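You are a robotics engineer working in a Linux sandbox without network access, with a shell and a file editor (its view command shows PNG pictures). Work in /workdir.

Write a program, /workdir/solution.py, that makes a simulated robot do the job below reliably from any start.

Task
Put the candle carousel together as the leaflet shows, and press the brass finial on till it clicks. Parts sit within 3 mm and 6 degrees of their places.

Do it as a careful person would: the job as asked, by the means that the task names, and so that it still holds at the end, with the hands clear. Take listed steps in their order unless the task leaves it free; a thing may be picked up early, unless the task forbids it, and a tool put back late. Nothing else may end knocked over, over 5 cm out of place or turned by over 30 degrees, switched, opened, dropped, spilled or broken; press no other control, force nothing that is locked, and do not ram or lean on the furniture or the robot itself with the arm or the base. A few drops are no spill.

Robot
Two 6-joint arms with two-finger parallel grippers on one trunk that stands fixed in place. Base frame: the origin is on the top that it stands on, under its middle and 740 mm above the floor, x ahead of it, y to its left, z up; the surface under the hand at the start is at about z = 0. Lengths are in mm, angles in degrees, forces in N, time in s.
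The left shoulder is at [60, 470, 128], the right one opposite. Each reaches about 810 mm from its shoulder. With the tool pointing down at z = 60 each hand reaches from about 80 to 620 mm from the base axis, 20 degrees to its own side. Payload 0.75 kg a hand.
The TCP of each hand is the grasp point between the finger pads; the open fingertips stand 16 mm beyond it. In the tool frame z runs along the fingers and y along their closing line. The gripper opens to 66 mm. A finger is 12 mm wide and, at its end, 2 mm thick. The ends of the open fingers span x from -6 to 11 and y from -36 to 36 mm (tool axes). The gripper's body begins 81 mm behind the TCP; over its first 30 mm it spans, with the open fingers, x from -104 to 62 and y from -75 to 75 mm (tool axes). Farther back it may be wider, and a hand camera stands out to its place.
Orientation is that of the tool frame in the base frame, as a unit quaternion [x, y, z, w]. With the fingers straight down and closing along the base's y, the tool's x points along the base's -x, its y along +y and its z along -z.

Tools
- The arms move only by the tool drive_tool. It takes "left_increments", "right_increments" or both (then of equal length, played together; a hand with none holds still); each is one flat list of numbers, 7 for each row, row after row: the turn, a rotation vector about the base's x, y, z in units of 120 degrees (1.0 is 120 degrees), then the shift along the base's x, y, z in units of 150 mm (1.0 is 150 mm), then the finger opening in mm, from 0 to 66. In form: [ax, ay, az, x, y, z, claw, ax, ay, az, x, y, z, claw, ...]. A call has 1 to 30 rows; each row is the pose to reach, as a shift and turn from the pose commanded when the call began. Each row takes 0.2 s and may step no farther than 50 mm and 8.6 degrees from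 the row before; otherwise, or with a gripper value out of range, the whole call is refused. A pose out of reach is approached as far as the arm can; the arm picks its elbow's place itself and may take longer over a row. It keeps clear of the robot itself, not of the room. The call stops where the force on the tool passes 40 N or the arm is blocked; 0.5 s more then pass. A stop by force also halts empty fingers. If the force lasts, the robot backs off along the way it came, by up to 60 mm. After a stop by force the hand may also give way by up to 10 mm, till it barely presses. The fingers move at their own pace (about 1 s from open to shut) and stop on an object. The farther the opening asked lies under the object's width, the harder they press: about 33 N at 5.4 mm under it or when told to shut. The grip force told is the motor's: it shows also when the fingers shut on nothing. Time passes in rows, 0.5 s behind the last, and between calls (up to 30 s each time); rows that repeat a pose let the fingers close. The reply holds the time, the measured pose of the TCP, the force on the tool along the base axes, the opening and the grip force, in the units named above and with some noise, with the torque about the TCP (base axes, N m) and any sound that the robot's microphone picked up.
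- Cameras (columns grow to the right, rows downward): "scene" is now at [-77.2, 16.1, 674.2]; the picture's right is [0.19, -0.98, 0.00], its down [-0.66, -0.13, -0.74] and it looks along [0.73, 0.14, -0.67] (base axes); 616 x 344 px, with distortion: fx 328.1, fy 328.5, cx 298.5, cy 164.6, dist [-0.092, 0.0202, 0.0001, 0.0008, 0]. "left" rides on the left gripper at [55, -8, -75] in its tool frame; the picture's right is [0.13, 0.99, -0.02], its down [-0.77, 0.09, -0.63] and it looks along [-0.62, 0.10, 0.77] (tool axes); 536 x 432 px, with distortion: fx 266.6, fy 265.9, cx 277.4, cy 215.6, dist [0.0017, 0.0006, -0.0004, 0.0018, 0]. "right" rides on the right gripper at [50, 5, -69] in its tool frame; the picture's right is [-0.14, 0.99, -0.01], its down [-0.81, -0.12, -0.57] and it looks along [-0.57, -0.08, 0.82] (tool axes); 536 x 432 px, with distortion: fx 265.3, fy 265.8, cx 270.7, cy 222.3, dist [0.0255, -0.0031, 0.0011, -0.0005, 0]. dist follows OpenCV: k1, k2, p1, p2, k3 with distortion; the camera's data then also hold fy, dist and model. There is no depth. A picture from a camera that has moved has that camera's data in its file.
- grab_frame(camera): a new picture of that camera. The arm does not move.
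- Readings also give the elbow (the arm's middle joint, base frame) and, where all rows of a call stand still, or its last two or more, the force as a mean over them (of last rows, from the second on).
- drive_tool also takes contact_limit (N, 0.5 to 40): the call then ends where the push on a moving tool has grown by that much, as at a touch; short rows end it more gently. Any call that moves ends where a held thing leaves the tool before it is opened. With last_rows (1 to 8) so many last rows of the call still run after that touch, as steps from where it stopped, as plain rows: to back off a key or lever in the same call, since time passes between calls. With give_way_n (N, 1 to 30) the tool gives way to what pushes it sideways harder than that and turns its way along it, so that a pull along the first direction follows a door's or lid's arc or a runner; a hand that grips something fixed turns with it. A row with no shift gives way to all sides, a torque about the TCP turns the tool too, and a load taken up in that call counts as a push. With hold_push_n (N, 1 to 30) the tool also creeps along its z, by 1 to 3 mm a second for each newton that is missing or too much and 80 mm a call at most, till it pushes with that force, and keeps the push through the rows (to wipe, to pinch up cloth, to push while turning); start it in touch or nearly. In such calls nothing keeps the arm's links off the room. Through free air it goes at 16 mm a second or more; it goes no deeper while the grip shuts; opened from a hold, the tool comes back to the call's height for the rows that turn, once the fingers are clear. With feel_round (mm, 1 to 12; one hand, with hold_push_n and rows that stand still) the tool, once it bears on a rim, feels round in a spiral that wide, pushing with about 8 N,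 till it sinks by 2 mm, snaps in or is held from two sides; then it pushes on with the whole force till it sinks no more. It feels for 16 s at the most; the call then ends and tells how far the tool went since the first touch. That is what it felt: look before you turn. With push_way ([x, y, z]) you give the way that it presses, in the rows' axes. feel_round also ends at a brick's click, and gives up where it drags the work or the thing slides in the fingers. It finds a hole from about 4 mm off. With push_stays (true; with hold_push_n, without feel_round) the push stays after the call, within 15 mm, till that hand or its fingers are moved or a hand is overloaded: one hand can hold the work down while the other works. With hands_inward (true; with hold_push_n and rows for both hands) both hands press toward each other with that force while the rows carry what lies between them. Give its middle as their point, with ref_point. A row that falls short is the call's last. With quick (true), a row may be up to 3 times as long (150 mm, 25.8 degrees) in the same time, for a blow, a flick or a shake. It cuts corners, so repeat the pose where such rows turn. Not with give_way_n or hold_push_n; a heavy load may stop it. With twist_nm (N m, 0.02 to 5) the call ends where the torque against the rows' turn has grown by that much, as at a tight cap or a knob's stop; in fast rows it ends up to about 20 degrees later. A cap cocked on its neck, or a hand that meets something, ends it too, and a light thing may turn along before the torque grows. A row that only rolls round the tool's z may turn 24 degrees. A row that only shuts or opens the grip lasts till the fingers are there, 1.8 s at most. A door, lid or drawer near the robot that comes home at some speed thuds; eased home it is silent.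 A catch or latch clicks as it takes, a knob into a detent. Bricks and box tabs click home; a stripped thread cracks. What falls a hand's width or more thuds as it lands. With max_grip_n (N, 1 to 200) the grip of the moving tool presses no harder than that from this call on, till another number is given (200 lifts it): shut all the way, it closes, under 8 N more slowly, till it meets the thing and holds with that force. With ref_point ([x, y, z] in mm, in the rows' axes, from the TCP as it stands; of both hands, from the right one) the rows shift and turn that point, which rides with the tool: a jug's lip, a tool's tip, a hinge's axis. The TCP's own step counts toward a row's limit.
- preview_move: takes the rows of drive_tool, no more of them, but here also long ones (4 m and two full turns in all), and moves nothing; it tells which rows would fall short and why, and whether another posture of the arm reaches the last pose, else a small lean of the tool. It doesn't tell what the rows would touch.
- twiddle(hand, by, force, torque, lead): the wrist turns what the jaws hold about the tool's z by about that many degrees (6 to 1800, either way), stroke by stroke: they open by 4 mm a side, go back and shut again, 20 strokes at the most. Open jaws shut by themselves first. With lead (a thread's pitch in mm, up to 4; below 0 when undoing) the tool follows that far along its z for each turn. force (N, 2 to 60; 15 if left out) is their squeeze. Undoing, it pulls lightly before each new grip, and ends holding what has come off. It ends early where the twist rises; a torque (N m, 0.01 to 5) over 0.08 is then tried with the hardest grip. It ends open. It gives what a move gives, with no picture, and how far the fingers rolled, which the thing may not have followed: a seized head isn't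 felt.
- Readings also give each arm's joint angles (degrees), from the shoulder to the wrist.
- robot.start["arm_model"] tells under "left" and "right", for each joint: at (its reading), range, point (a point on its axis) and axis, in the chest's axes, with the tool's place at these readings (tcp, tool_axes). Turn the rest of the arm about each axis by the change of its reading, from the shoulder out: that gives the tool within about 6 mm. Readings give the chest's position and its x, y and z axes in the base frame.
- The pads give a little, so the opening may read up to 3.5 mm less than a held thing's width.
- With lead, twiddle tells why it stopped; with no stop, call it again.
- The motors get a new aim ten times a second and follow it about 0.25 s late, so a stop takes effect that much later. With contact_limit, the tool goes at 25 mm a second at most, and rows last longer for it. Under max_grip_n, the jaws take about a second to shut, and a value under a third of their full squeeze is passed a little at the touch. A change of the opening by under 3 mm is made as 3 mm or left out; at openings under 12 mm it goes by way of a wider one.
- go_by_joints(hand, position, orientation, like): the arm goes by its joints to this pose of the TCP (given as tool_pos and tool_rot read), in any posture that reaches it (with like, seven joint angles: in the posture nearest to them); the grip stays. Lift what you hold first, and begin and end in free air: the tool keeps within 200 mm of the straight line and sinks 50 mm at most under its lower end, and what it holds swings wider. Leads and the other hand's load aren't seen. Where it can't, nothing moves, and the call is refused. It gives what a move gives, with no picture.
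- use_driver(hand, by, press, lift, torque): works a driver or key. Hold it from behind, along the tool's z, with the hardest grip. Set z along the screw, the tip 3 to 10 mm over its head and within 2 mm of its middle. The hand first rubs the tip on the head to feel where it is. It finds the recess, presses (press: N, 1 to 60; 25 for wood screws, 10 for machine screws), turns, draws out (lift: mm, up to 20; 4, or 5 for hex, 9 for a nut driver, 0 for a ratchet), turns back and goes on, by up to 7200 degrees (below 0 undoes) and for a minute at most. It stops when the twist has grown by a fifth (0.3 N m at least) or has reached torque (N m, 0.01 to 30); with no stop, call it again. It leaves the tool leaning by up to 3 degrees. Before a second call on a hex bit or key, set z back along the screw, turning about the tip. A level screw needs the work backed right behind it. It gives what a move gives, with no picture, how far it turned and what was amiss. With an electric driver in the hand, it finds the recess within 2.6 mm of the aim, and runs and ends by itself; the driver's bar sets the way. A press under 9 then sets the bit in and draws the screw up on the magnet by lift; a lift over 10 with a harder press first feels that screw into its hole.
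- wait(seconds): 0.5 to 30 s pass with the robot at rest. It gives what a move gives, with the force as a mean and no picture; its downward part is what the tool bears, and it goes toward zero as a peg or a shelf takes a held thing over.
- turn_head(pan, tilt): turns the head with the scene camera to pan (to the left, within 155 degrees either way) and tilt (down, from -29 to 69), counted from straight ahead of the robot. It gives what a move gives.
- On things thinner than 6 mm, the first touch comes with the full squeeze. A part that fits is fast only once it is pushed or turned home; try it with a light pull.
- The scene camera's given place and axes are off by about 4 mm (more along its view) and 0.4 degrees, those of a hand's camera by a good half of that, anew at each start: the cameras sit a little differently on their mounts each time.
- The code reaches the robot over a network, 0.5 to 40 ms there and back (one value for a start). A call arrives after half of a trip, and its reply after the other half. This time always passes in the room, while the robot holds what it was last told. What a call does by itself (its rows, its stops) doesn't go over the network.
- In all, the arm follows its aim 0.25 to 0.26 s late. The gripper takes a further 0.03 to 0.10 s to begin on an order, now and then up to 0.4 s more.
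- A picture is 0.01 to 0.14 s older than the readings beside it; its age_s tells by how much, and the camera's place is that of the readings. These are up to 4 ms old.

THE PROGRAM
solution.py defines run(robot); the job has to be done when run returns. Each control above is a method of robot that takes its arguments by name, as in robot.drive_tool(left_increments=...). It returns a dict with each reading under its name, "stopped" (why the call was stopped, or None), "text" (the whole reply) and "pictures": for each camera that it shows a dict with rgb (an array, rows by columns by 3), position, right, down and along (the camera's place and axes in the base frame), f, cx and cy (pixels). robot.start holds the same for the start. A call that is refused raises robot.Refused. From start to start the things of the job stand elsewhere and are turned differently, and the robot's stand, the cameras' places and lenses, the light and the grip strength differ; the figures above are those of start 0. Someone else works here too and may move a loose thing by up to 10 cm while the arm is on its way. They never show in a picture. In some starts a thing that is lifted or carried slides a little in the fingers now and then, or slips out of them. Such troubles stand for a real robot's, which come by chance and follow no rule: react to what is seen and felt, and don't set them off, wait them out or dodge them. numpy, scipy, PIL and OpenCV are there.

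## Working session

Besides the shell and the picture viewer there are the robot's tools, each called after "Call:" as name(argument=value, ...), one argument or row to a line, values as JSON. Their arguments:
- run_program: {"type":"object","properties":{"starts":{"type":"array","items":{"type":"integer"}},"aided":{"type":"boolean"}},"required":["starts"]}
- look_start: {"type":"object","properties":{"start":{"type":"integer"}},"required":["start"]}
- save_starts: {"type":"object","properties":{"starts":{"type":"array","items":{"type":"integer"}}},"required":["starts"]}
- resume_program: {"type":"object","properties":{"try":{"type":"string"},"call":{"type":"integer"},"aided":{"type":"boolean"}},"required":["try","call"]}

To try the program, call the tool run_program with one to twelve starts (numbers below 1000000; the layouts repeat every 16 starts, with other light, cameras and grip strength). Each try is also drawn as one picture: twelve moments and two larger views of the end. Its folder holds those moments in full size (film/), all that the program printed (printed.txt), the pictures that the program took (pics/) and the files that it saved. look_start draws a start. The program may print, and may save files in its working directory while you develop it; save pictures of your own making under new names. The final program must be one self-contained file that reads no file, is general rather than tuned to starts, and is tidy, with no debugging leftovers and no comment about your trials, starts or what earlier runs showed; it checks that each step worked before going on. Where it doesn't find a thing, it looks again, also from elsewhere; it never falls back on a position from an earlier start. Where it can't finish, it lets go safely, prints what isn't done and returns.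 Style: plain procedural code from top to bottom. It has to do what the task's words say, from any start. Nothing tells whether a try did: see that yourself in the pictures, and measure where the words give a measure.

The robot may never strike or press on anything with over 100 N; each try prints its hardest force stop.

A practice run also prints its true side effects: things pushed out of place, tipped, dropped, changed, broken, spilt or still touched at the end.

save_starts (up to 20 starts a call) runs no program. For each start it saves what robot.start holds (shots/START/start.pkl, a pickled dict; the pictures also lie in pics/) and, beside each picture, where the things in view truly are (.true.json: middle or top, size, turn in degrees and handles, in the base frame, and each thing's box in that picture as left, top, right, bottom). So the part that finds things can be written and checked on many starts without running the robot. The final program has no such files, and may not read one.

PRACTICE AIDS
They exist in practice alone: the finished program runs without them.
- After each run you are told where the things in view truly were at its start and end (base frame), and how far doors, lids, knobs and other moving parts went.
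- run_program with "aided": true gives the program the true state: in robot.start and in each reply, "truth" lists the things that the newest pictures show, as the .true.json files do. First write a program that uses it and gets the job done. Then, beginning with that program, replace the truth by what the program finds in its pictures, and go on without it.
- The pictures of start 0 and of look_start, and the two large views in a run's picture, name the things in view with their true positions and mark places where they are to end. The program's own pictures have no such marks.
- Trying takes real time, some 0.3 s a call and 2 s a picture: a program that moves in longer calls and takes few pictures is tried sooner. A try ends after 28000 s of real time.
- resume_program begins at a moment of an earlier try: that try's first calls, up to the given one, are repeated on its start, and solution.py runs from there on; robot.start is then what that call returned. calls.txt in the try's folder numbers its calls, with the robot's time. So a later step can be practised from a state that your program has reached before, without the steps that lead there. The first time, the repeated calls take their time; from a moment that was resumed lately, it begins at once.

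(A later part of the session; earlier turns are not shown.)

```bash
cd /workdir && cat dev/src/10_*.py dev/src/20_*.py dev/src/25_*.py dev/src/30_*.py
```

```text
"""Puts the candle carousel together in the leaflet's order and presses the finial home."""
import re
from contextlib import suppress
from itertools import islice, product
from types import SimpleNamespace as Record

import cv2
import numpy as np
from scipy.spatial import ConvexHull, cKDTree
from scipy.spatial.transform import Rotation

# ---------------------------------------------------------------- poses

X, Y, Z = np.eye(3)
DEG = np.pi / 180
norm, inverse = np.linalg.norm, np.linalg.inv


def unit(v):
    v = np.asarray(v, float)
    return v / (norm(v, axis=-1, keepdims=True) + 1e-12)


def wrap(degrees, period=360):
    return (degrees + period / 2) % period - period / 2


def heading(v):
    return np.arctan2(v[..., 1], v[..., 0]) / DEG


def angle(a, b):
    return np.arccos(np.clip((unit(a) * unit(b)).sum(-1), -1, 1)) / DEG


def shift(v):
    T = np.zeros((*np.shape(v)[:-1], 4, 4)) + np.eye(4)
    T[..., :3, 3] = v
    return T


def twist(d):
    """Poses from shifts (mm) and rotation vectors (radians)."""
    d = np.array(d, float)
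    T = shift(d[..., :3])
    T[..., :3, :3] = Rotation.from_rotvec(d[..., 3:].reshape(-1, 3)).as_matrix().reshape(*d.shape[:-1], 3, 3)
    return T


def untwist(T):
    return np.r_[T[:3, 3], Rotation.from_matrix(T[:3, :3]).as_rotvec()]


def turn(axis, degrees):
    x, y, z = axis
    K = np.array([[0, -z, y, 0], [z, 0, -x, 0], [-y, x, 0, 0], [0, 0, 0, 0]])
    a = np.asarray(degrees, float)[..., None, None] * DEG
    return np.eye(4) + np.sin(a) * K + (1 - np.cos(a)) * (K @ K)


def apply(T, points):
    """One point, or rows of points, carried by one pose or by many."""
    if np.ndim(points) == 1:
        return T[..., :3, :3] @ points + T[..., :3, 3]
    return points @ T[..., :3, :3].swapaxes(-1, -2) + T[..., None, :3, 3]


def some(rows, count):
    """So many of the rows, evenly picked."""
    return rows[np.linspace(0, len(rows) - 1, count).round().astype(int)]


def adjoint(T):
    """Carries a small twist from the frame T to the frame that T is given in."""
    x, y, z = T[:3, 3]
    A = np.zeros((6, 6))
    A[:3, :3] = A[3:, 3:] = T[:3, :3]
    A[:3, 3:] = np.array([[0, -z, y], [z, 0, -x], [-y, x, 0]]) @ T[:3, :3]
    return A


# ---------------------------------------------------------------- building blocks of shapes

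OUTLINE, CREASE, INNER, HOLE = range(4)
GREEN, ORANGE, RED, WALNUT, WHITE, BRASS, WOOD, GREY = range(8)  # the most telling colour first
COMPASS = unit([d for d in product((-1, 0, 1), repeat=3) if any(d)])


def edge_rows(point, along, first, second, outward, kind, colour):
    """Edge samples: place, tangent (as long as the sample), both faces' normals, outward way, kind, colour."""
    columns = [c.reshape(-1, 3) for c in np.broadcast_arrays(point, along, first, second, outward)]
    return np.hstack(columns + [np.tile([kind, colour], (len(columns[0]), 1))])


def line(a, b, first, second, outward, kind, colour):
    count = max(1, round(norm(b - a, axis=-1).max() / 2))
    return np.vstack([edge_rows(a + (b - a) * (i + 0.5) / count, (b - a) / count, first, second, outward, kind, colour)
                      for i in range(count)])


def spokes(count, phase=0.0):
    a = (np.arange(count) + phase) * 2 * np.pi / count
    return np.c_[np.cos(a), np.sin(a), 0 * a]


def lathe(profile, colour, at=(0, 0, 0)):
    """A turned piece from its (radius, height) profile, bottom to top. A piece is (edges, convex solids)."""
    profile = np.array([(0, profile[0][1]), *profile, (0, profile[-1][1])], float)
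    steps = np.diff(profile, axis=0)
    normals = unit(np.c_[steps[:, 1], -steps[:, 0]])
    edges, solids = [], []
    for (r, z), a, b in zip(profile[1:], normals, normals[1:]):
        bend = np.arctan2(a[0] * b[1] - a[1] * b[0], a @ b) / DEG
        if bend > 0 or bend < -50:
            out = spokes(max(24, round(r) * 3))
            first, second = out * a[0] + Z * a[1], out * b[0] + Z * b[1]
            kind = CREASE if bend > 50 else OUTLINE if bend > 0 else INNER
            edges.append(edge_rows(at + out * r + Z * z, np.cross(Z, out) * 2 * np.pi * r / len(out),
                                   first, second, unit(first + second), kind, colour))
    for (r0, z0), (r1, z1), n in zip(profile[1:], profile[2:], normals[1:]):
        if z1 > z0 + 0.3:
            out = spokes(120 if r0 > 20 else 32)
            first, second = (spokes(len(out), phase) * n[0] + Z * n[1] for phase in (-0.5, 0.5))
            edges.append(line(at + out * r0 + Z * z0, at + out * r1 + Z * z1, first, second, unit(first + second),
                              OUTLINE, colour))
            out = spokes(32 if r0 > 20 else 12)
            solids.append((at + np.vstack([out * r0 + Z * z0, out * r1 + Z * z1]), colour))
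    return np.vstack(edges), solids


def loft(bottom, top, colour):
    """A convex piece between two outlines that run anticlockwise as seen from the top."""
    bottom, top = np.array(bottom, float), np.array(top, float)
    sides = unit(np.cross(np.roll(bottom, -1, 0) - bottom, top - bottom))
    up = unit(np.cross(top, np.roll(top, -1, 0)).sum(0))
    edges = []
    for i, after in enumerate(sides):
        side = sides[i - 1]
        edges += [line(top[i - 1], top[i], up, side, unit(side + up), CREASE, colour),
                  line(bottom[i - 1], bottom[i], -up, side, unit(side - up), CREASE, colour),
                  line(bottom[i], top[i], side, after, unit(side + after), CREASE if side @ after < 0.5 else OUTLINE,
                       colour)]
    return np.vstack(edges), [(np.vstack([bottom, top]), colour)]


def prism(corners, low, high, colour, T=np.eye(4)):
    return loft(*(apply(T, np.array([(x, y, z) for x, y in corners])) for z in (low, high)), colour)


def box(xs, ys, zs, colour, T=np.eye(4)):
    return prism([(xs[0], ys[0]), (xs[1], ys[0]), (xs[1], ys[1]), (xs[0], ys[1])], *zs, colour, T)


def hole(radius, at, facing=Z):
    out = spokes(20)
    return edge_rows(at + out * radius, np.cross(Z, out) * radius * np.pi / 10, facing, facing, out, HOLE, GREY), []


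def square_hole(half, T):
    corners, outward = apply(T, spokes(4, 0.5) * half * 2 ** 0.5), spokes(4) @ T[:3, :3].T
    return line(np.roll(corners, 1, 0), corners, T[:3, 2], T[:3, 2], outward, HOLE, GREY), []


def surface(corners, normals, offsets, pitch):
    """Points all over a convex solid."""
    ticks = [np.linspace(a, b, int((b - a) / pitch) + 2) for a, b in zip(corners.min(0), corners.max(0))]
    points = np.stack(np.meshgrid(*ticks), -1).reshape(-1, 3)
    points = points[abs((points @ normals.T - offsets).max(1)) < pitch / 2]
    for _ in range(3):
        beyond = points @ normals.T - offsets
        points = points - normals[beyond.argmax(1)] * beyond.max(1)[:, None]
    return points


def shape(*pieces, pitch=3.0):
    """Joins pieces: edge samples for the cameras, bounding planes for lines of sight, a skin for clearances."""
    edges = np.vstack([piece[0] for piece in pieces])
    solids, colours = zip(*(solid for piece in pieces for solid in piece[1]))
    faces = [np.vstack([unit(np.unique(ConvexHull(s).equations[:, :3].round(5) + 0.0, axis=0)), COMPASS])
             for s in solids]
    normals = np.array([np.resize(f, (max(map(len, faces)), 3)) for f in faces])
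    offsets = np.array([(s @ n.T).max(0) for s, n in zip(solids, normals)])
    centres = np.array([(s.max(0) + s.min(0)) / 2 for s in solids])
    radii = np.array([norm(s - c, axis=1).max() for s, c in zip(solids, centres)])
    for n, offset in zip(normals, offsets):
        for a, b in ((0.2, -0.02), (-0.02, 0.2)):
            edges = edges[((edges[:, :3] + a * edges[:, 6:9] + b * edges[:, 9:12]) @ n.T - offset).max(1) > 0]
    skins = [surface(*solid, pitch) for solid in zip(solids, normals, offsets)]
    skin, paint = np.vstack(skins), np.repeat(colours, [len(s) for s in skins])
    apart = np.unique((skin * 1.3 / pitch).round(), axis=0, return_index=True)[1]
    middle = skin[apart].mean(0)
    return Record(point=edges[:, :3], along=edges[:, 3:6], first=edges[:, 6:9], second=edges[:, 9:12],
                  outward=edges[:, 12:15], kind=edges[:, 15].astype(int), colour=edges[:, 16].astype(int),
                  normals=normals, offsets=offsets, centres=centres, radii=radii, corners=np.vstack(solids),
                  skin=skin[apart], paint=paint[apart], middle=middle, radius=norm(skin - middle, axis=1).max(),
                  aspects=None)


def outside(form, points):
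    """How far points lie outside a shape; below zero they are inside."""
    return (np.einsum("kpc,nc->nkp", form.normals, points) - form.offsets).max(2).min(1)


# ---------------------------------------------------------------- the things of the job, at their nominal size

def base_shape():
    cup = [(12.9, 24), (12.9, 26.2), (9.5, 28.2), (9.5, 37.1), (10.5, 39.2)]
    return shape(lathe([(102, 0), (105, 3), (105, 11), (101.9, 11.2), (101.9, 24)], WALNUT),
                 lathe([(11.9, 24), (11.9, 26.2)], BRASS), lathe([(4, 26.2), (4, 40), (2.7, 44.1)], GREY),
                 *(lathe(cup, BRASS, at) for at in spokes(4) * 86.1),
                 *(hole(8.27, at + Z * 39.2) for at in spokes(4) * 86.1),
                 *(hole(5.38, at + Z * 24) for at in spokes(4, 0.5) * 66.55))


def spindle_shape():
    return shape(lathe([(47, 0), (47, 11.6)], WHITE), lathe([(10.8, 11.6), (10.8, 21.7), (4.8, 29.7)], WOOD),
                 lathe([(4.8, 29.7), (4.8, 124), (3.35, 124), (3.35, 150.5), (1.5, 152)], BRASS),
                 hole(4.3, X * 30.5 + Z * 11.6), hole(4.3, Z * 11.6 - X * 30.5), hole(4.2, 0 * Z, -Z))


def toadstool_shape():
    return shape(lathe([(3.45, 0), (4.05, 1), (4.05, 9.4), (9.2, 9.4), (9.2, 15), (7.3, 37)], WHITE),
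                 lathe([(13.9, 37), (13.9, 40.2), (12.6, 43.7), (8.9, 49.2), (1.3, 53)], ORANGE))


def tree_shape():
    return shape(lathe([(3.3, 0), (4, 1), (4, 9.5), (8, 9.5), (8, 12.6), (4.1, 13.8), (4.1, 19.5)], WOOD),
                 lathe([(13, 19.5), (13, 22.4), (8.2, 35.6), (10.5, 35.6), (5.2, 49.7), (7.5, 49.7), (0.7, 70)], GREEN))


def pillar_shape():
    half = [(3.7, 0), (5, 1.8), (5, 12), (8.95, 12), (8.95, 20.1), (7, 23), (8.45, 27.7), (6.6, 35.7)]
    return shape(lathe([*half, (8.7, 64.5), *((r, 129 - z) for r, z in half[::-1])], WOOD))


def candle_shape():
    return shape(lathe([(6, 0), (7.05, 1.2), (7.05, 63.1), (3.1, 70.5)], RED))


def cross_shape():
    end = [(75.7, -11), (79, -7.7), (79, 7.7), (75.7, 11)]
    return shape(*(prism(end + [(-x, -y) for x, y in end], 0, 7.7, RED, turn(Z, a)) for a in (0, 90)),
                 *(hole(radius, at + Z * z, facing) for z, facing in ((0, -Z), (7.7, Z))
                   for radius, at in zip((6.2, 5.8, 5.8, 5.8, 5.8), (0 * Z, *spokes(4) * 66.55))))


def hub_shape():
    return shape(lathe([(26.5, 0), (26.5, 15.7)], RED), hole(3.7, Z * 15.7), hole(3.7, 0 * Z, -Z),
                 *(square_hole(3.37, turn(Z, a) @ shift([17.7, 0, 15.7])) for a in range(0, 360, 60)))


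def vane_shape():
    side = [(52.5, 7.7), (73.9, 23.1), (82, 24.2), (94, 23), (99.7, 15.5)]
    return shape(box((-4.3, 53.9), (-5.72, 5.72), (0, 11.55), WOOD), box((-2.84, 2.84), (-2.84, 2.84), (-14.1, 0), WOOD),
                 prism([(x, -y) for x, y in side] + side[::-1], -1.16, 1.16, WOOD, shift(Z * 5.6) @ turn(X, 29.2)))


def finial_shape():
    return shape(lathe([(9.3, 0), (9.3, 8.3), (5.9, 15.2), (9.3, 19.4), (10.7, 25.6), (9.35, 31.2), (5.3, 35.2),
                        (1, 37.2)], BRASS), hole(4, 0 * Z, -Z))


def tray_shape(xs, ys, *fittings):
    rims = [box(span, ys, (8.3, 12), WOOD) for span in ((xs[0], xs[0] + 4), (xs[1] - 4, xs[1]))]
    rims += [box(xs, span, (8.3, 12), WOOD) for span in ((ys[0], ys[0] + 4), (ys[1] - 4, ys[1]))]
    return shape(box(xs, ys, (0, 8), WOOD), *rims, *fittings, pitch=4)


def pillar_tray_shape():
    return tray_shape((-34, 269), (-39.3, 219.5), *(box((x - 12, x + 12), (-26, 206), (8.3, 21), WOOD) for x in (0, 65)),
                      *(box((130, 250), (y - 3.8, y + 3.8), (8.3, 18), WOOD) for y in (122, 182)))


def vane_tray_shape():
    return tray_shape((-129.5, 171.5), (-91.7, 165),
                      *(box((x + a, x + b), (-83.5, 83.5), (8.3, 25.8), WOOD)
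                        for x in (0, 145) for a, b in ((-10, 10), (-51.7, -44.2))),
                      *(box((x - 12, x + 12), (123, 147), (8.3, 18), WOOD) for x in (-95, -30)))


def leaflet_shape():
    return shape(box((-189, 0), (-211, 211), (0, 2), WHITE), box((-3, 0), (-211, 211), (2, 300), WHITE, turn(Y, -30)),
                 *(prism([(-182, 2), (-4, 2), (-126, 211)], -1, 1, WHITE, shift(Y * y) @ turn(X, 90))
                   for y in (-125, 125)), pitch=10)


def fingers_shape():
    """The outline of the wide open fingers, as the hand's own camera sees it."""
    pieces, facing = [], unit([0.6, 0, -0.8])
    for side in (1, -1):
        a, b, c, d, e = corners = np.array([(-21.49, 38.58, -40), (-1.26, 32.87, 15.61), (8.61, 32.87, 15.61),
                                            (8.61, 35.1, 15.61), (14.66, 48.78, -15)]) * [1, side, 1]
        edges = [line(*ends, facing, facing, outward, CREASE, GREY)
                 for ends, outward in (((a, b), -Y * side), ((b, c), -Y * side), ((d, e), X))]
        pieces.append((np.vstack(edges), [((corners + corners.mean(0)) / 2, GREY)]))
    return shape(*pieces)


SHAPES = {"base": base_shape, "pillar tray": pillar_tray_shape, "vane tray": vane_tray_shape, "leaflet": leaflet_shape,
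          "spindle": spindle_shape, "toadstool": toadstool_shape, "tree": tree_shape, "pillar": pillar_shape,
          "candle": candle_shape, "cross": cross_shape, "hub": hub_shape, "vane": vane_shape, "finial": finial_shape,
          "fingers": fingers_shape}
FIXED_SIZE = ("leaflet", "fingers")
FURNITURE = ("base", "pillar tray", "vane tray", "leaflet")
STEPS = (("spindle", 1), ("tree", 1), ("toadstool", 1), ("pillar", 4), ("candle", 4), ("cross", 1), ("hub", 1),
         ("vane", 6), ("finial", 1))

# The ways in which things can rest; parts are laid down in the first.
RESTS = {name: turn(Y, tilts) for name, tilts in (
    ("spindle", (0, 107)), ("toadstool", (81, 0, 152)), ("tree", (100, 0)), ("pillar", (90, 0)), ("candle", (90, 0)),
    ("hub", (0, 90)), ("finial", (87, 0)), *((name, (0,)) for name in ("cross", *FURNITURE)))}
RESTS["vane"] = turn(Y, (10, 0, -15, 0, 0, -6)) @ turn(X, (-29, 0, -20, 165, 134, -72))

# Where each part belongs: what carries it, its poses there, and how far it slides in.
CUPS = spokes(4) * 86.1 + Z * 26.2
FIGURE_HOLES = ("spindle", shift([(30.5, 0, 2.2), (-30.5, 0, 2.2)]), 9.4)
HOMES = {"spindle": ("base", shift([Z * 26.2]), 17.9), "toadstool": FIGURE_HOLES, "tree": FIGURE_HOLES,
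         "pillar": ("base", shift(spokes(4, 0.5) * 66.55 + Z * 12), 12),
         "candle": ("base", shift(CUPS), 13),
         "cross": ("base", shift([Z * 129]) @ turn(Z, 45), 49.2), "hub": ("spindle", shift([Z * 124]), 28),
         "vane": ("hub", turn(Z, range(0, 360, 60)) @ shift([17.7, 0, 15.7]), 14.1),
         "finial": ("spindle", shift([Z * 140]), 12)}
FIGURE_BLOCKS = ("vane tray", shift([(-95, 135, 8.6), (-30, 135, 8.6)]), 9.4)
RACKS = {"toadstool": FIGURE_BLOCKS, "tree": FIGURE_BLOCKS,
         "pillar": ("pillar tray", shift([(0, 60 * k, 9) for k in range(4)]), 12),
         "candle": ("pillar tray", shift([(65, 60 * k, 8) for k in range(4)]), 13),
         "vane": ("vane tray", shift([(x, 62 * k, 26) for x in (0, 145) for k in (-1, 0, 1)]) @ turn(Z, 180), 14.1)}


# ---------------------------------------------------------------- the arms' kinematics

SHOULDERS = {"left": np.array([60.0, 470, 128]), "right": np.array([60.0, -470, 128])}
UPPER_ARM, FOREARM, HAND = np.array([59.55, 0, 300]), 300.0, 199.8
JOINTS = ((0 * Z, Z), (0 * Z, Y), (UPPER_ARM, Y), (FOREARM * Z, Z), (0 * Z, Y), (HAND * Z, Z))
LOWEST, HIGHEST = np.array([-110, -70, 27, -163, -93, -163]), np.array([110, 64, 160, 163, 115, 163])


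def frames(arm, joints):
    """The frames behind the six joints; the last one is the tool's. Takes any number of postures."""
    joints = np.asarray(joints, float)
    T, chain = shift(SHOULDERS[arm.name]), []
    for j, (reach, axis) in enumerate(JOINTS):
        T = T @ shift(reach) @ turn(axis, joints[..., j])
        chain.append(T)
    return np.stack(chain, -3)


def solve(arm, tool, bend=1):
    """Joint angles for tool poses, with the wrist bent to the given side; NaN where out of reach."""
    R = tool[..., :3, :3]
    x, y, z = np.moveaxis(tool[..., :3, 3] - R[..., 2] * HAND - SHOULDERS[arm.name], -1, 0)
    upper, crank = norm(UPPER_ARM), np.arctan2(UPPER_ARM[0], UPPER_ARM[2])
    cosine = (x * x + y * y + z * z - upper ** 2 - FOREARM ** 2) / (2 * upper * FOREARM)
    elbow = np.arccos(np.where(abs(cosine) <= 1, cosine, np.nan))
    lean = np.arctan2(np.hypot(x, y), z) - np.arctan2(FOREARM * np.sin(elbow), upper + FOREARM * cosine)
    joints = np.stack([np.arctan2(y, x), lean - crank, elbow + crank, 0 * x, 0 * x, 0 * x], -1) / DEG
    M = frames(arm, joints)[..., 2, :3, :3].swapaxes(-1, -2) @ R
    joints[..., 3] = np.arctan2(bend * M[..., 1, 2], bend * M[..., 0, 2]) / DEG
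    joints[..., 4] = bend * np.arccos(np.clip(M[..., 2, 2], -1, 1)) / DEG
    joints[..., 5] = np.arctan2(bend * M[..., 2, 1], -bend * M[..., 2, 0]) / DEG
    return joints


def tool_at(arm, joints):
    """Where the tool truly is in the room at these postures."""
    return arm.parent.pose @ frames(arm, joints)[..., -1, :, :] @ arm.hand.pose


def joints_for(arm, tools, bend):
    """The postures that truly bring the tool to these poses in the room."""
    return solve(arm, inverse(arm.parent.pose) @ tools @ inverse(arm.hand.pose), bend)


def levers(arm, joints, point):
    """How a point on the hand shifts and turns with each joint, per radian."""
    chain = frames(arm, joints)
    axes = np.einsum("...jab,jb->...ja", chain[..., :3, :3], [axis for _, axis in JOINTS])
    return np.concatenate([np.cross(axes, point[..., None, :] - chain[..., :3, 3]), axes], -1).swapaxes(-1, -2)


def leeway(joints):
    """How far postures are from the joints' ends and from a straight wrist, in degrees."""
    room = np.minimum(np.minimum(joints - LOWEST, HIGHEST - joints).min(-1), abs(joints[..., 4]) - 12)
    return np.nan_to_num(room, nan=-99)


def pointing(course, tilt, roll=0):
    """Tool orientation: tilted from straight down toward the course, then rolled about the fingers."""
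    return turn(Z, course) @ turn(Y, 180 - tilt) @ turn(Z, roll)


# ---------------------------------------------------------------- the arms' bulk, as balls (x, y, z, radius)

def balls(radius, xs, ys, zs):
    """Balls whose middles fill the given spans."""
    ticks = [np.linspace(a, b, int(np.ceil((b - a) / radius)) + 1) for a, b in (xs, ys, zs)]
    return np.array([(*middle, radius) for middle in product(*ticks)])


def finger_balls():
    """One finger, with its pad's tip at y = 0."""
    layers = []
    for z in (14.3, 12, 9, 5.5, 1, -4, -10, -17, -25, -35, -46, -62):
        low, high, inner, outer = (np.interp(-z, (-15.6, 15, 30, 46, 60), side) for side in (
            (-2, -13.5, -19.5, -26, -21), (9.5, 17, 22, 32, 24), (0, 3.1, 4.6, 6, 6), (2, 17, 24, 28, 28)))
        r = (outer - inner) / 2
        layers.append(balls(r * 1.1, (low + r, high - r), (inner + r * 1.1,) * 2, (z, z)))
    return np.vstack(layers)


FINGER = finger_balls()
GRIPPER = np.vstack([balls(13, (-9, 12), (-66, 66), (-89, -89)), balls(12.5, (30, 51), (0, 0), (-84, -84)),
                     balls(20, (-45, -2), (0, 0), (-117, -117)), balls(25, (-94, -72), (-4, 4), (-122, -116)),
                     balls(36, (0, 0), (0, 0), (-170, -150))])
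LINKS = ((1, np.array([(*(UPPER_ARM * share + Y * y), 27) for share in np.linspace(0.3, 1, 8) for y in (-31, 0, 31)])),
         (2, np.vstack([[(0, side * np.interp(z, (45, 200), (33, 5)), z, 28) for z in range(30, 200, 30) for side in (-1, 1)],
                        balls(32, (18, 18), (0, 0), (30, 180)), balls(38, (0, 0), (0, 0), (200, 300))])))


def visible_hand(gap):
    """The gripper with its fingers and its cameras, in the tool's frame."""
    finger = FINGER + [0, gap / 2, 0, 0]
    return np.vstack([finger, finger * [1, -1, 1, 1], GRIPPER])


def hand_balls(gap):
    """The same with the cleft between the fingers' roots filled, as things jam there."""
    return np.vstack([visible_hand(gap), balls(12, (-11, 16), (-gap / 2, gap / 2), (-64, -50))])


def carried(T, bulk):
    middles = apply(T, bulk[..., :3])
    return np.concatenate([middles, np.broadcast_to(bulk[..., 3:], (*middles.shape[:-1], 1))], -1)


def arm_balls(arm, joints, hand):
    """The whole arm in the room, for any number of postures, with the given balls at its tool."""
    chain = arm.parent.pose @ frames(arm, joints)
    return np.concatenate([carried(chain[..., j, :, :], bulk) for j, bulk in ((5, hand), *LINKS)], -2)
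```

```bash
cd /workdir && cat dev/src/40_*.py dev/src/50_*.py
```

```text
# ---------------------------------------------------------------- where everything is
# One Kalman filter holds the kit's size and six errors for each thing: the parts, the table, the arms' joints,
# the cameras and the places from which the last pictures were taken. A thing's pose is given in its parent's frame.

SLOTS, KEPT_VIEWS = 52, 16
HEAD = np.array([-77.0, 0, 674])


def new_thing(world, name, parent=None, pose=np.eye(4), mm=0.0, degrees=0.0):
    first = 1 + 6 * len(world.things)
    thing = Record(name=name, slot=slice(first, first + 6), shape=world.shapes.get(name), known=False,
                   seat=None, setbacks=0, misses=0)
    world.things.append(thing)
    put(world, thing, parent, pose, mm, degrees)
    return thing


def errors(mm, degrees):
    return np.r_[np.ones(3) * mm, np.ones(3) * degrees * DEG]


def put(world, thing, parent, pose, mm=0.0, degrees=0.0):
    """Forgets what was known of a thing's pose and starts anew."""
    thing.parent, thing.pose = parent, pose
    world.spread[thing.slot] = world.spread[:, thing.slot] = 0
    world.spread[thing.slot, thing.slot] = np.diag(errors(mm, degrees) ** 2)


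def place_of(thing):
    return thing.pose if thing.parent is None else place_of(thing.parent) @ thing.pose


def middle_of(thing):
    return apply(place_of(thing), thing.shape.middle)


def posture(arm):
    return arm.reading + arm.offsets


def leverage(world, thing):
    """How each error in the filter moves a thing in the room."""
    J = np.zeros((6, len(world.spread)))
    while thing is not None:
        if thing.name in SHOULDERS:
            J[:, thing.slot] = levers(thing, posture(thing), 0 * Z)
        else:
            J[:, thing.slot] = adjoint(place_of(thing))
        thing = thing.parent
    return J


def attach(world, thing, parent):
    """Lets a thing ride with another parent from where it is."""
    T = place_of(thing)
    F = adjoint(inverse(T)) @ (leverage(world, thing) - leverage(world, parent))
    world.spread[thing.slot] = F @ world.spread
    world.spread[:, thing.slot] = world.spread @ F.T
    thing.parent, thing.pose = parent, T if parent is None else inverse(place_of(parent)) @ T


def loosen(world, thing, mm, degrees, pivot=None):
    """Allows that a thing has shifted and turned (room's axes), about its middle or the given point."""
    A = adjoint(inverse(place_of(thing)) @ shift(middle_of(thing) if pivot is None else pivot))
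    world.spread[thing.slot, thing.slot] += A * errors(mm, degrees) ** 2 @ A.T


def correct(world, change):
    """Takes the estimated errors out of the size and the poses."""
    world.size *= 1 + change[0]
    for name, form in world.shapes.items():
        if name not in FIXED_SIZE:
            for field in ("point", "offsets", "centres", "radii", "corners", "skin", "middle", "radius"):
                setattr(form, field, getattr(form, field) * (1 + change[0]))
    for thing, step in zip(world.things, twist(change[1:].reshape(-1, 6))):
        if thing.name in SHOULDERS:
            thing.offsets = thing.offsets + change[thing.slot] / DEG
            thing.pose = frames(thing, posture(thing))[-1]
        else:
            thing.pose = thing.pose @ step


def tool_reading(reply, name):
    return twist([*reply[name + "_tool_pos"], *Rotation.from_quat(reply[name + "_tool_rot"]).as_rotvec()])


def camera_reading(picture):
    axes = np.array([picture["right"], picture["down"], picture["along"]]).T
    return twist([*picture["position"], *Rotation.from_matrix(axes).as_rotvec()])


def take_readings(world, reply):
    """Listens, and follows the arms. A hand's small error of its own fades and comes anew as the arm travels."""
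    world.reply = reply  # DEV
    world.clicked |= bool(re.search("heard.*(snap|click)", reply["text"]))
    for arm in world.arms:
        joints = np.delete(reply[arm.name + "_joint angles"], 2) * arm.signs
        finer = solve(arm, tool_reading(reply, arm.name), 1 if joints[4] > 0 else -1)
        if abs(finer - joints).max() < 1:
            joints = finer
        kept, slot = np.exp(-norm(joints - arm.reading) / 60), arm.hand.slot
        arm.reading, arm.gap = joints, reply[arm.name + "_finger_gap"]
        arm.pose = frames(arm, posture(arm))[-1]
        arm.hand.pose = twist(untwist(arm.hand.pose) * kept)
        world.spread[slot] *= kept
        world.spread[:, slot] *= kept
        world.spread[slot, slot] += np.diag(errors(0.3, 0.1) ** 2) * (1 - kept ** 2)


def new_world(robot, seed):
    world = Record(robot=robot, shapes={name: make() for name, make in SHAPES.items()}, size=1.0, things=[], arms=[],
                   spread=np.zeros((1 + 6 * SLOTS,) * 2), views=[], table_edges=[], clicked=False,
                   random=np.random.default_rng(seed))
    world.spread[0, 0] = 0.045 ** 2
    world.table = new_thing(world, "table", mm=(0, 0, 8), degrees=(0.05, 0.05, 0))
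    world.head = new_thing(world, "head", None, shift(HEAD), 4, 0.4)
    reply = robot.wait(seconds=0.5)
    for name, signs in (("left", (-1, 1, 1, -1, 1, -1)), ("right", (1,) * 6)):
        foot = new_thing(world, "foot", mm=(5, 3, 2.5), degrees=(0.3, 0.3, 0))
        arm = new_thing(world, name, foot, mm=np.array([0.8, 0.35, 0.35]) * DEG, degrees=2.3)
        arm.signs, arm.reading, arm.offsets, arm.load = np.array(signs), np.zeros(6), np.zeros(6), None
        arm.lags, arm.claw = np.zeros((2, 6)), 66.0
        arm.hand = new_thing(world, "hand", arm)
        arm.lens = Record(picture=robot.grab_frame(camera=name)["pictures"][name])
        mount = inverse(tool_reading(reply, name)) @ camera_reading(arm.lens.picture)
        arm.camera = new_thing(world, "camera", arm.hand, mount, 2.5, 0.3)
        arm.fingers = new_thing(world, "fingers", arm.hand)
        world.arms.append(arm)
    world.parts = [new_thing(world, name, world.table) for name, count in STEPS for _ in range(count)]
    world.bodies = [new_thing(world, name, world.table) for name in FURNITURE] + world.parts
    take_readings(world, reply)
    for arm in world.arms:
        arm.aim = arm.reading
    return world


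def forget(world, body):
    """Marks a thing as lost; its last known place is kept as a hint for the search."""
    attach(world, body, world.table)
    body.known, body.seat = False, None


def named(world, name):
    return [body for body in world.bodies if body.name == name]


def fitted(world, *names):
    """The parts of these names, or of any, that are in their places."""
    return [part for part in world.parts if part.seat and (part.name in names or not names)]


def loose(world, name):
    return [part for part in named(world, name) if part.known and not part.seat and part.parent.name != "hand"]


def seat_pose(seat):
    return place_of(seat.carrier) @ seat.pose


def seats(world, name, table):
    """The places for a kind of part, from HOMES or RACKS, at the kit's size."""
    if name not in table:
        return []
    carrier, poses, depth = table[name]
    return [Record(carrier=body, pose=shift(pose[:3, 3] * (world.size - 1)) @ pose, depth=depth * world.size)
            for body in named(world, carrier) if body.known for pose in poses]


# ---------------------------------------------------------------- fitting shapes to the edges in pictures

OPPONENT = np.array([[1 / 3, 1 / 3, 1 / 3], [0.8, -0.8, 0], [0.45, 0.45, -0.9]], np.float32)


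def blur(image, sigma):
    return cv2.GaussianBlur(image, (0, 0), sigma)


def read_at(image, pixels, how=cv2.INTER_LINEAR):
    return cv2.remap(image, pixels.astype(np.float32), None, how)


def new_view(world, picture, arm):
    """Keeps a picture, with the place it was taken from as a thing in the filter."""
    view = world.views.pop(0) if len(world.views) == KEPT_VIEWS else new_thing(world, "view")
    world.views.append(view)
    if arm is None:
        put(world, view, world.head, shift(-HEAD) @ camera_reading(picture), 1, 0.1)
    else:
        put(world, view, arm.camera, np.eye(4), 0.1, 0.03)
    attach(world, view, world.table)
    view.picture, view.arm, view.colours = picture, arm, {}
    view.robot = carried(inverse(place_of(view)), np.vstack([arm_balls(a, posture(a), visible_hand(a.gap)) for a in world.arms]))
    return developed(view)


def developed(view):
    """Adds to a view its light and its edges."""
    rgb = np.asarray(view.picture["rgb"], np.float32) / 255
    view.light = blur(rgb ** 2.2, 0.6) @ OPPONENT.T
    tone = blur(rgb, 0.8) @ OPPONENT.T
    dx, dy = (cv2.Sobel(tone, -1, *way, scale=1 / 8) / (tone[..., :1] + 0.1) for way in ((1, 0), (0, 1)))
    xx, yy, xy = ((a * b).sum(2) for a, b in ((dx, dx), (dy, dy), (dx, dy)))
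    view.grain = {0: np.dstack([xx - yy, 2 * xy]) / (xx + yy + 0.02 ** 2)[..., None]}
    return view


def grain(view, sigma):
    """How clearly an edge passes near each pixel, with its normal as a doubled angle."""
    if sigma not in view.grain:
        view.grain[sigma] = blur(view.grain[0], sigma) * np.float32(np.hypot(1, sigma / 2))
    return view.grain[sigma]


def doubled(tangents):
    x, y = np.moveaxis(unit(tangents), -1, 0)
    return np.stack([y * y - x * x, -2 * x * y], -1)


def project(view, points):
    """Pixels of points that are given in the camera's frame."""
    lens, depth = view.picture, np.maximum(points[..., 2], 1e-3)
    k1, k2, p1, p2 = map(float, lens["dist"][:4])
    x, y = np.clip(points[..., 0] / depth, -1.8, 1.8), np.clip(points[..., 1] / depth, -1.4, 1.4)
    r = x * x + y * y
    gain = 1 + r * (k1 + k2 * r) + 2 * (p1 * y + p2 * x)
    return np.stack([lens["f"] * (x * gain + p2 * r) + lens["cx"], lens["fy"] * (y * gain + p1 * r) + lens["cy"]], -1)


def in_picture(view, pixels):
    return ((pixels > 5) & (pixels < np.array(view.picture["rgb"].shape[1::-1]) - 6)).all(-1)


def hidden(form, eye, points, margin=0.0):
    """Which of the points a shape hides from the eye; all in the shape's frame."""
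    rays, centres = points - eye, form.centres - eye
    along, reach = unit(rays) @ centres.T, form.radii + abs(margin)
    i, j = np.nonzero(((centres ** 2).sum(1) - along ** 2 < reach ** 2) & (along - reach < norm(rays, axis=1)[:, None]))
    closing = np.einsum("kpc,kc->kp", form.normals[j], rays[i])
    share = (form.offsets + margin - form.normals @ eye)[j] / np.where(abs(closing) < 1e-9, 1e-9, closing)
    through = np.where(closing < 0, share, 0).max(1, initial=0) < np.where(closing >= 0, share, 1).min(1, initial=1)
    return np.bincount(i[through], minlength=len(points)) > 0


def behind_balls(bulk, points):
    """Which of the points lie behind the balls, as seen from the origin."""
    along = np.clip(unit(points) @ bulk[:, :3].T, 15, norm(points, axis=1)[:, None])
    return (norm(along[..., None] * unit(points)[:, None] - bulk[:, :3], axis=2) < bulk[:, 3] + 0.7).any(1)


def behind_things(world, eye, points, but=()):
    """Which of the points in the room are hidden by known things."""
    lost = np.zeros(len(points), bool)
    for body in world.bodies:
        if body.known and not any(body is other for other in but):
            back = inverse(place_of(body))
            lost |= hidden(body.shape, apply(back, eye), apply(back, points), 0.7)
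    return lost


def outline(form, eye):
    """The edge samples that face the eye or form the silhouette, and which samples do the latter."""
    sight = unit(eye - form.point)
    a, b = (sight * form.first).sum(1), (sight * form.second).sum(1)
    rim = ((a > 0) != (b > 0)) & (form.kind <= CREASE)
    return np.nonzero(rim | ((np.minimum(a, b) > 0.1) & (form.kind > OUTLINE)))[0], rim


def showing(world, view, thing, most=400):
    """The thing's edge samples that should show in a view, about three pixels apart."""
    form, T, camera = thing.shape, place_of(thing), place_of(view)
    M = inverse(camera) @ T
    eye = inverse(M)[:3, 3]
    picks = outline(form, eye)[0]
    pixels = project(view, apply(M, form.point[picks]))
    lengths = norm(project(view, apply(M, form.point[picks] + form.along[picks])) - pixels, axis=1)
    steps = np.minimum(lengths / 3, 1) * in_picture(view, pixels)
    picks = picks[np.diff(np.floor(np.cumsum(steps * min(1, most / (steps.sum() + 1))) + 1e-6), prepend=0) > 0]
    points = form.point[picks] + 0.15 * (form.first[picks] + form.second[picks])
    if thing.name == "fingers":
        return picks
    return picks[~(hidden(form, eye, points) | behind_balls(view.robot, apply(M, points))
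                   | behind_things(world, camera[:3, 3], apply(T, points), [thing]))]


def imaged(view, form, M, picks):
    """Pixels and tangents of edge samples, and how the pixels follow a shift, a turn and growth of the shape."""
    points = form.point[picks]
    pixels = project(view, apply(M, points))
    D = np.stack([project(view, apply(M, points + way * 0.01)) - pixels for way in np.eye(3)], -1) * 100
    J = np.concatenate([D, np.cross(points[:, None], D), D @ points[..., None]], 2)
    return pixels, (D @ form.along[picks, :, None])[..., 0], J


def match_edges(view, form, M, picks, reach):
    """For each sample: how far off the picture's edge lies, how clear it is, and what moves the sample toward it."""
    pixels, tangents, J = imaged(view, form, M, picks)
    along = unit(tangents)
    across = along[:, ::-1] * [1, -1]
    across *= np.sign(np.einsum("ni,nij,nj->n", across, J[..., :3], form.outward[picks]) + 1e-9)[:, None]
    ticks = np.arange(-reach - 1, reach + 1.01, 0.5)
    spots = pixels[:, None] + across[:, None] * ticks[:, None]
    profile = sum(read_at(view.light, spots + along[:, None] * k, cv2.INTER_CUBIC) for k in (-1.2, 0, 1.2))
    slope = profile[:, 2:] - profile[:, :-2]
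    step = norm(slope, axis=2) * np.where((form.kind[picks, None] == HOLE) & (slope[..., 0] < 0), 0.4, 1)
    clarity = np.maximum(0, (read_at(grain(view, 0), spots[:, 2:-2]) * doubled(along)[:, None]).sum(2))
    clarity *= (step[:, 1:-1] >= step[:, :-2]) & (step[:, 1:-1] > step[:, 2:])
    best, rows = (clarity * np.exp(-0.75 * (ticks[2:-2] / reach) ** 2)).argmax(1), np.arange(len(picks))
    a, b, c = (step[rows, best + k] for k in range(3))
    off = ticks[best + 2] + 0.25 * np.clip((a - c) / np.minimum(a - 2 * b + c, -1e-6), -1, 1)
    return off, clarity[rows, best], np.c_[np.einsum("ni,nij->nj", across, J), np.ones(len(picks))]


def nudged(M, d):
    return M @ twist(d[:6]) @ np.diag([1 + d[6]] * 3 + [1])


def rough_fit(world, form, sights, root):
    """Searches the whole range of doubt for the errors that lay the shape on edges."""
    flows = []
    for sight, rows in zip(sights, root):
        picks = some(sight.picks, min(150, len(sight.picks)))
        pixels, tangents, J = imaged(sight.view, form, sight.M, picks)
        flows.append((sight.view, pixels, doubled(tangents), J @ rows[:7]))
    flow = np.vstack([f[3].reshape(-1, root.shape[2]) for f in flows])
    power, ways = np.linalg.eigh(flow.T @ flow * 2 / len(flow))
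    swing, ways = np.sqrt(power[power > 0.1]), ways[:, power > 0.1]
    if swing.max(initial=0) < 1.5:
        return []
    tries = np.vstack([0 * swing, world.random.normal(size=(int(min(4000, 150 * swing.max())), len(swing)))])
    for sigma in (s for s in (6, 6, 3, 3, 3, 1.5, 1.5, 1.5) if s <= max(1.5, swing.max() / 2)):
        errs = tries @ ways.T
        score = sum((read_at(grain(view, sigma), pixels + (J @ errs.T).transpose(2, 0, 1)) * normals).sum((1, 2))
                    for view, pixels, normals, J in flows) * 2 / len(flow) - 0.004 * (errs ** 2).sum(1)
        best = tries[np.argsort(-score)[:20]]
        scatter = world.random.normal(size=(400, len(swing))) * np.minimum(0.5, 0.5 * sigma / swing)
        tries = np.vstack([best, np.repeat(best, 20, 0) + scatter])
    return [ways @ best[0]]


def fine_fit(form, sights, root, z):
    """Draws the shape onto the nearest edges, from the given errors on."""
    for reach in (4, 3, 2, 2):
        found = [match_edges(s.view, form, nudged(s.M, rows @ z), s.picks, reach) for s, rows in zip(sights, root)]
        J = np.vstack([f[2] @ rows for f, rows in zip(found, root)])
        wanted, clarity = np.hstack([f[0] for f in found]) + J @ z, np.hstack([f[1] for f in found])
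        for _ in range(4):
            weight = 2 * clarity / (1 + ((wanted - J @ z) * 4 / reach) ** 2)
            firmness = J.T @ (J * weight[:, None]) + np.eye(len(z))
            z = np.linalg.solve(firmness, J.T @ (weight * wanted))
    hits = clarity * (abs(wanted - J @ z) < 0.9)
    return Record(quality=hits.mean(), count=len(hits), errors=z, firmness=firmness)


def fit(world, thing, views):
    """Lays a thing's shape on the edges in the views. Tells how well it fits; changes nothing."""
    form, T = thing.shape, place_of(thing)
    sights = [Record(view=view, picks=showing(world, view, thing), M=inverse(place_of(view)) @ T) for view in views]
    sights = [sight for sight in sights if len(sight.picks) >= 8]
    if not sights:
        return Record(quality=0.0, count=0)
    H = np.zeros((len(sights), 8, len(world.spread)))
    H[:, :6] = [adjoint(inverse(T)) @ (leverage(world, thing) - leverage(world, sight.view)) for sight in sights]
    H[:, 6, 0] = thing.name not in FIXED_SIZE
    H = H.reshape(-1, len(world.spread))
    misfit = [*errors(0.8, 0.3), 0.02, 0.3] if thing.name in FURNITURE[1:] else [*errors(0.12, 0.1), 0.003, 0.2]
    S = H @ world.spread @ H.T + np.diag(np.tile(misfit, len(sights)) ** 2)
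    root = np.linalg.cholesky(S)
    parts = root.reshape(len(sights), 8, -1)
    starts = [np.zeros(len(S))] + rough_fit(world, form, sights, parts)
    best = max((fine_fit(form, sights, parts, z) for z in starts), key=lambda f: f.quality - 0.002 * f.errors @ f.errors)
    best.gain = np.linalg.solve(root, H @ world.spread).T
    return best


def adopt(world, match):
    """Takes a fit into the filter."""
    world.spread -= match.gain @ (np.eye(len(match.errors)) - inverse(match.firmness)) @ match.gain.T
    world.spread = (world.spread + world.spread.T) / 2
    correct(world, match.gain @ match.errors)
```

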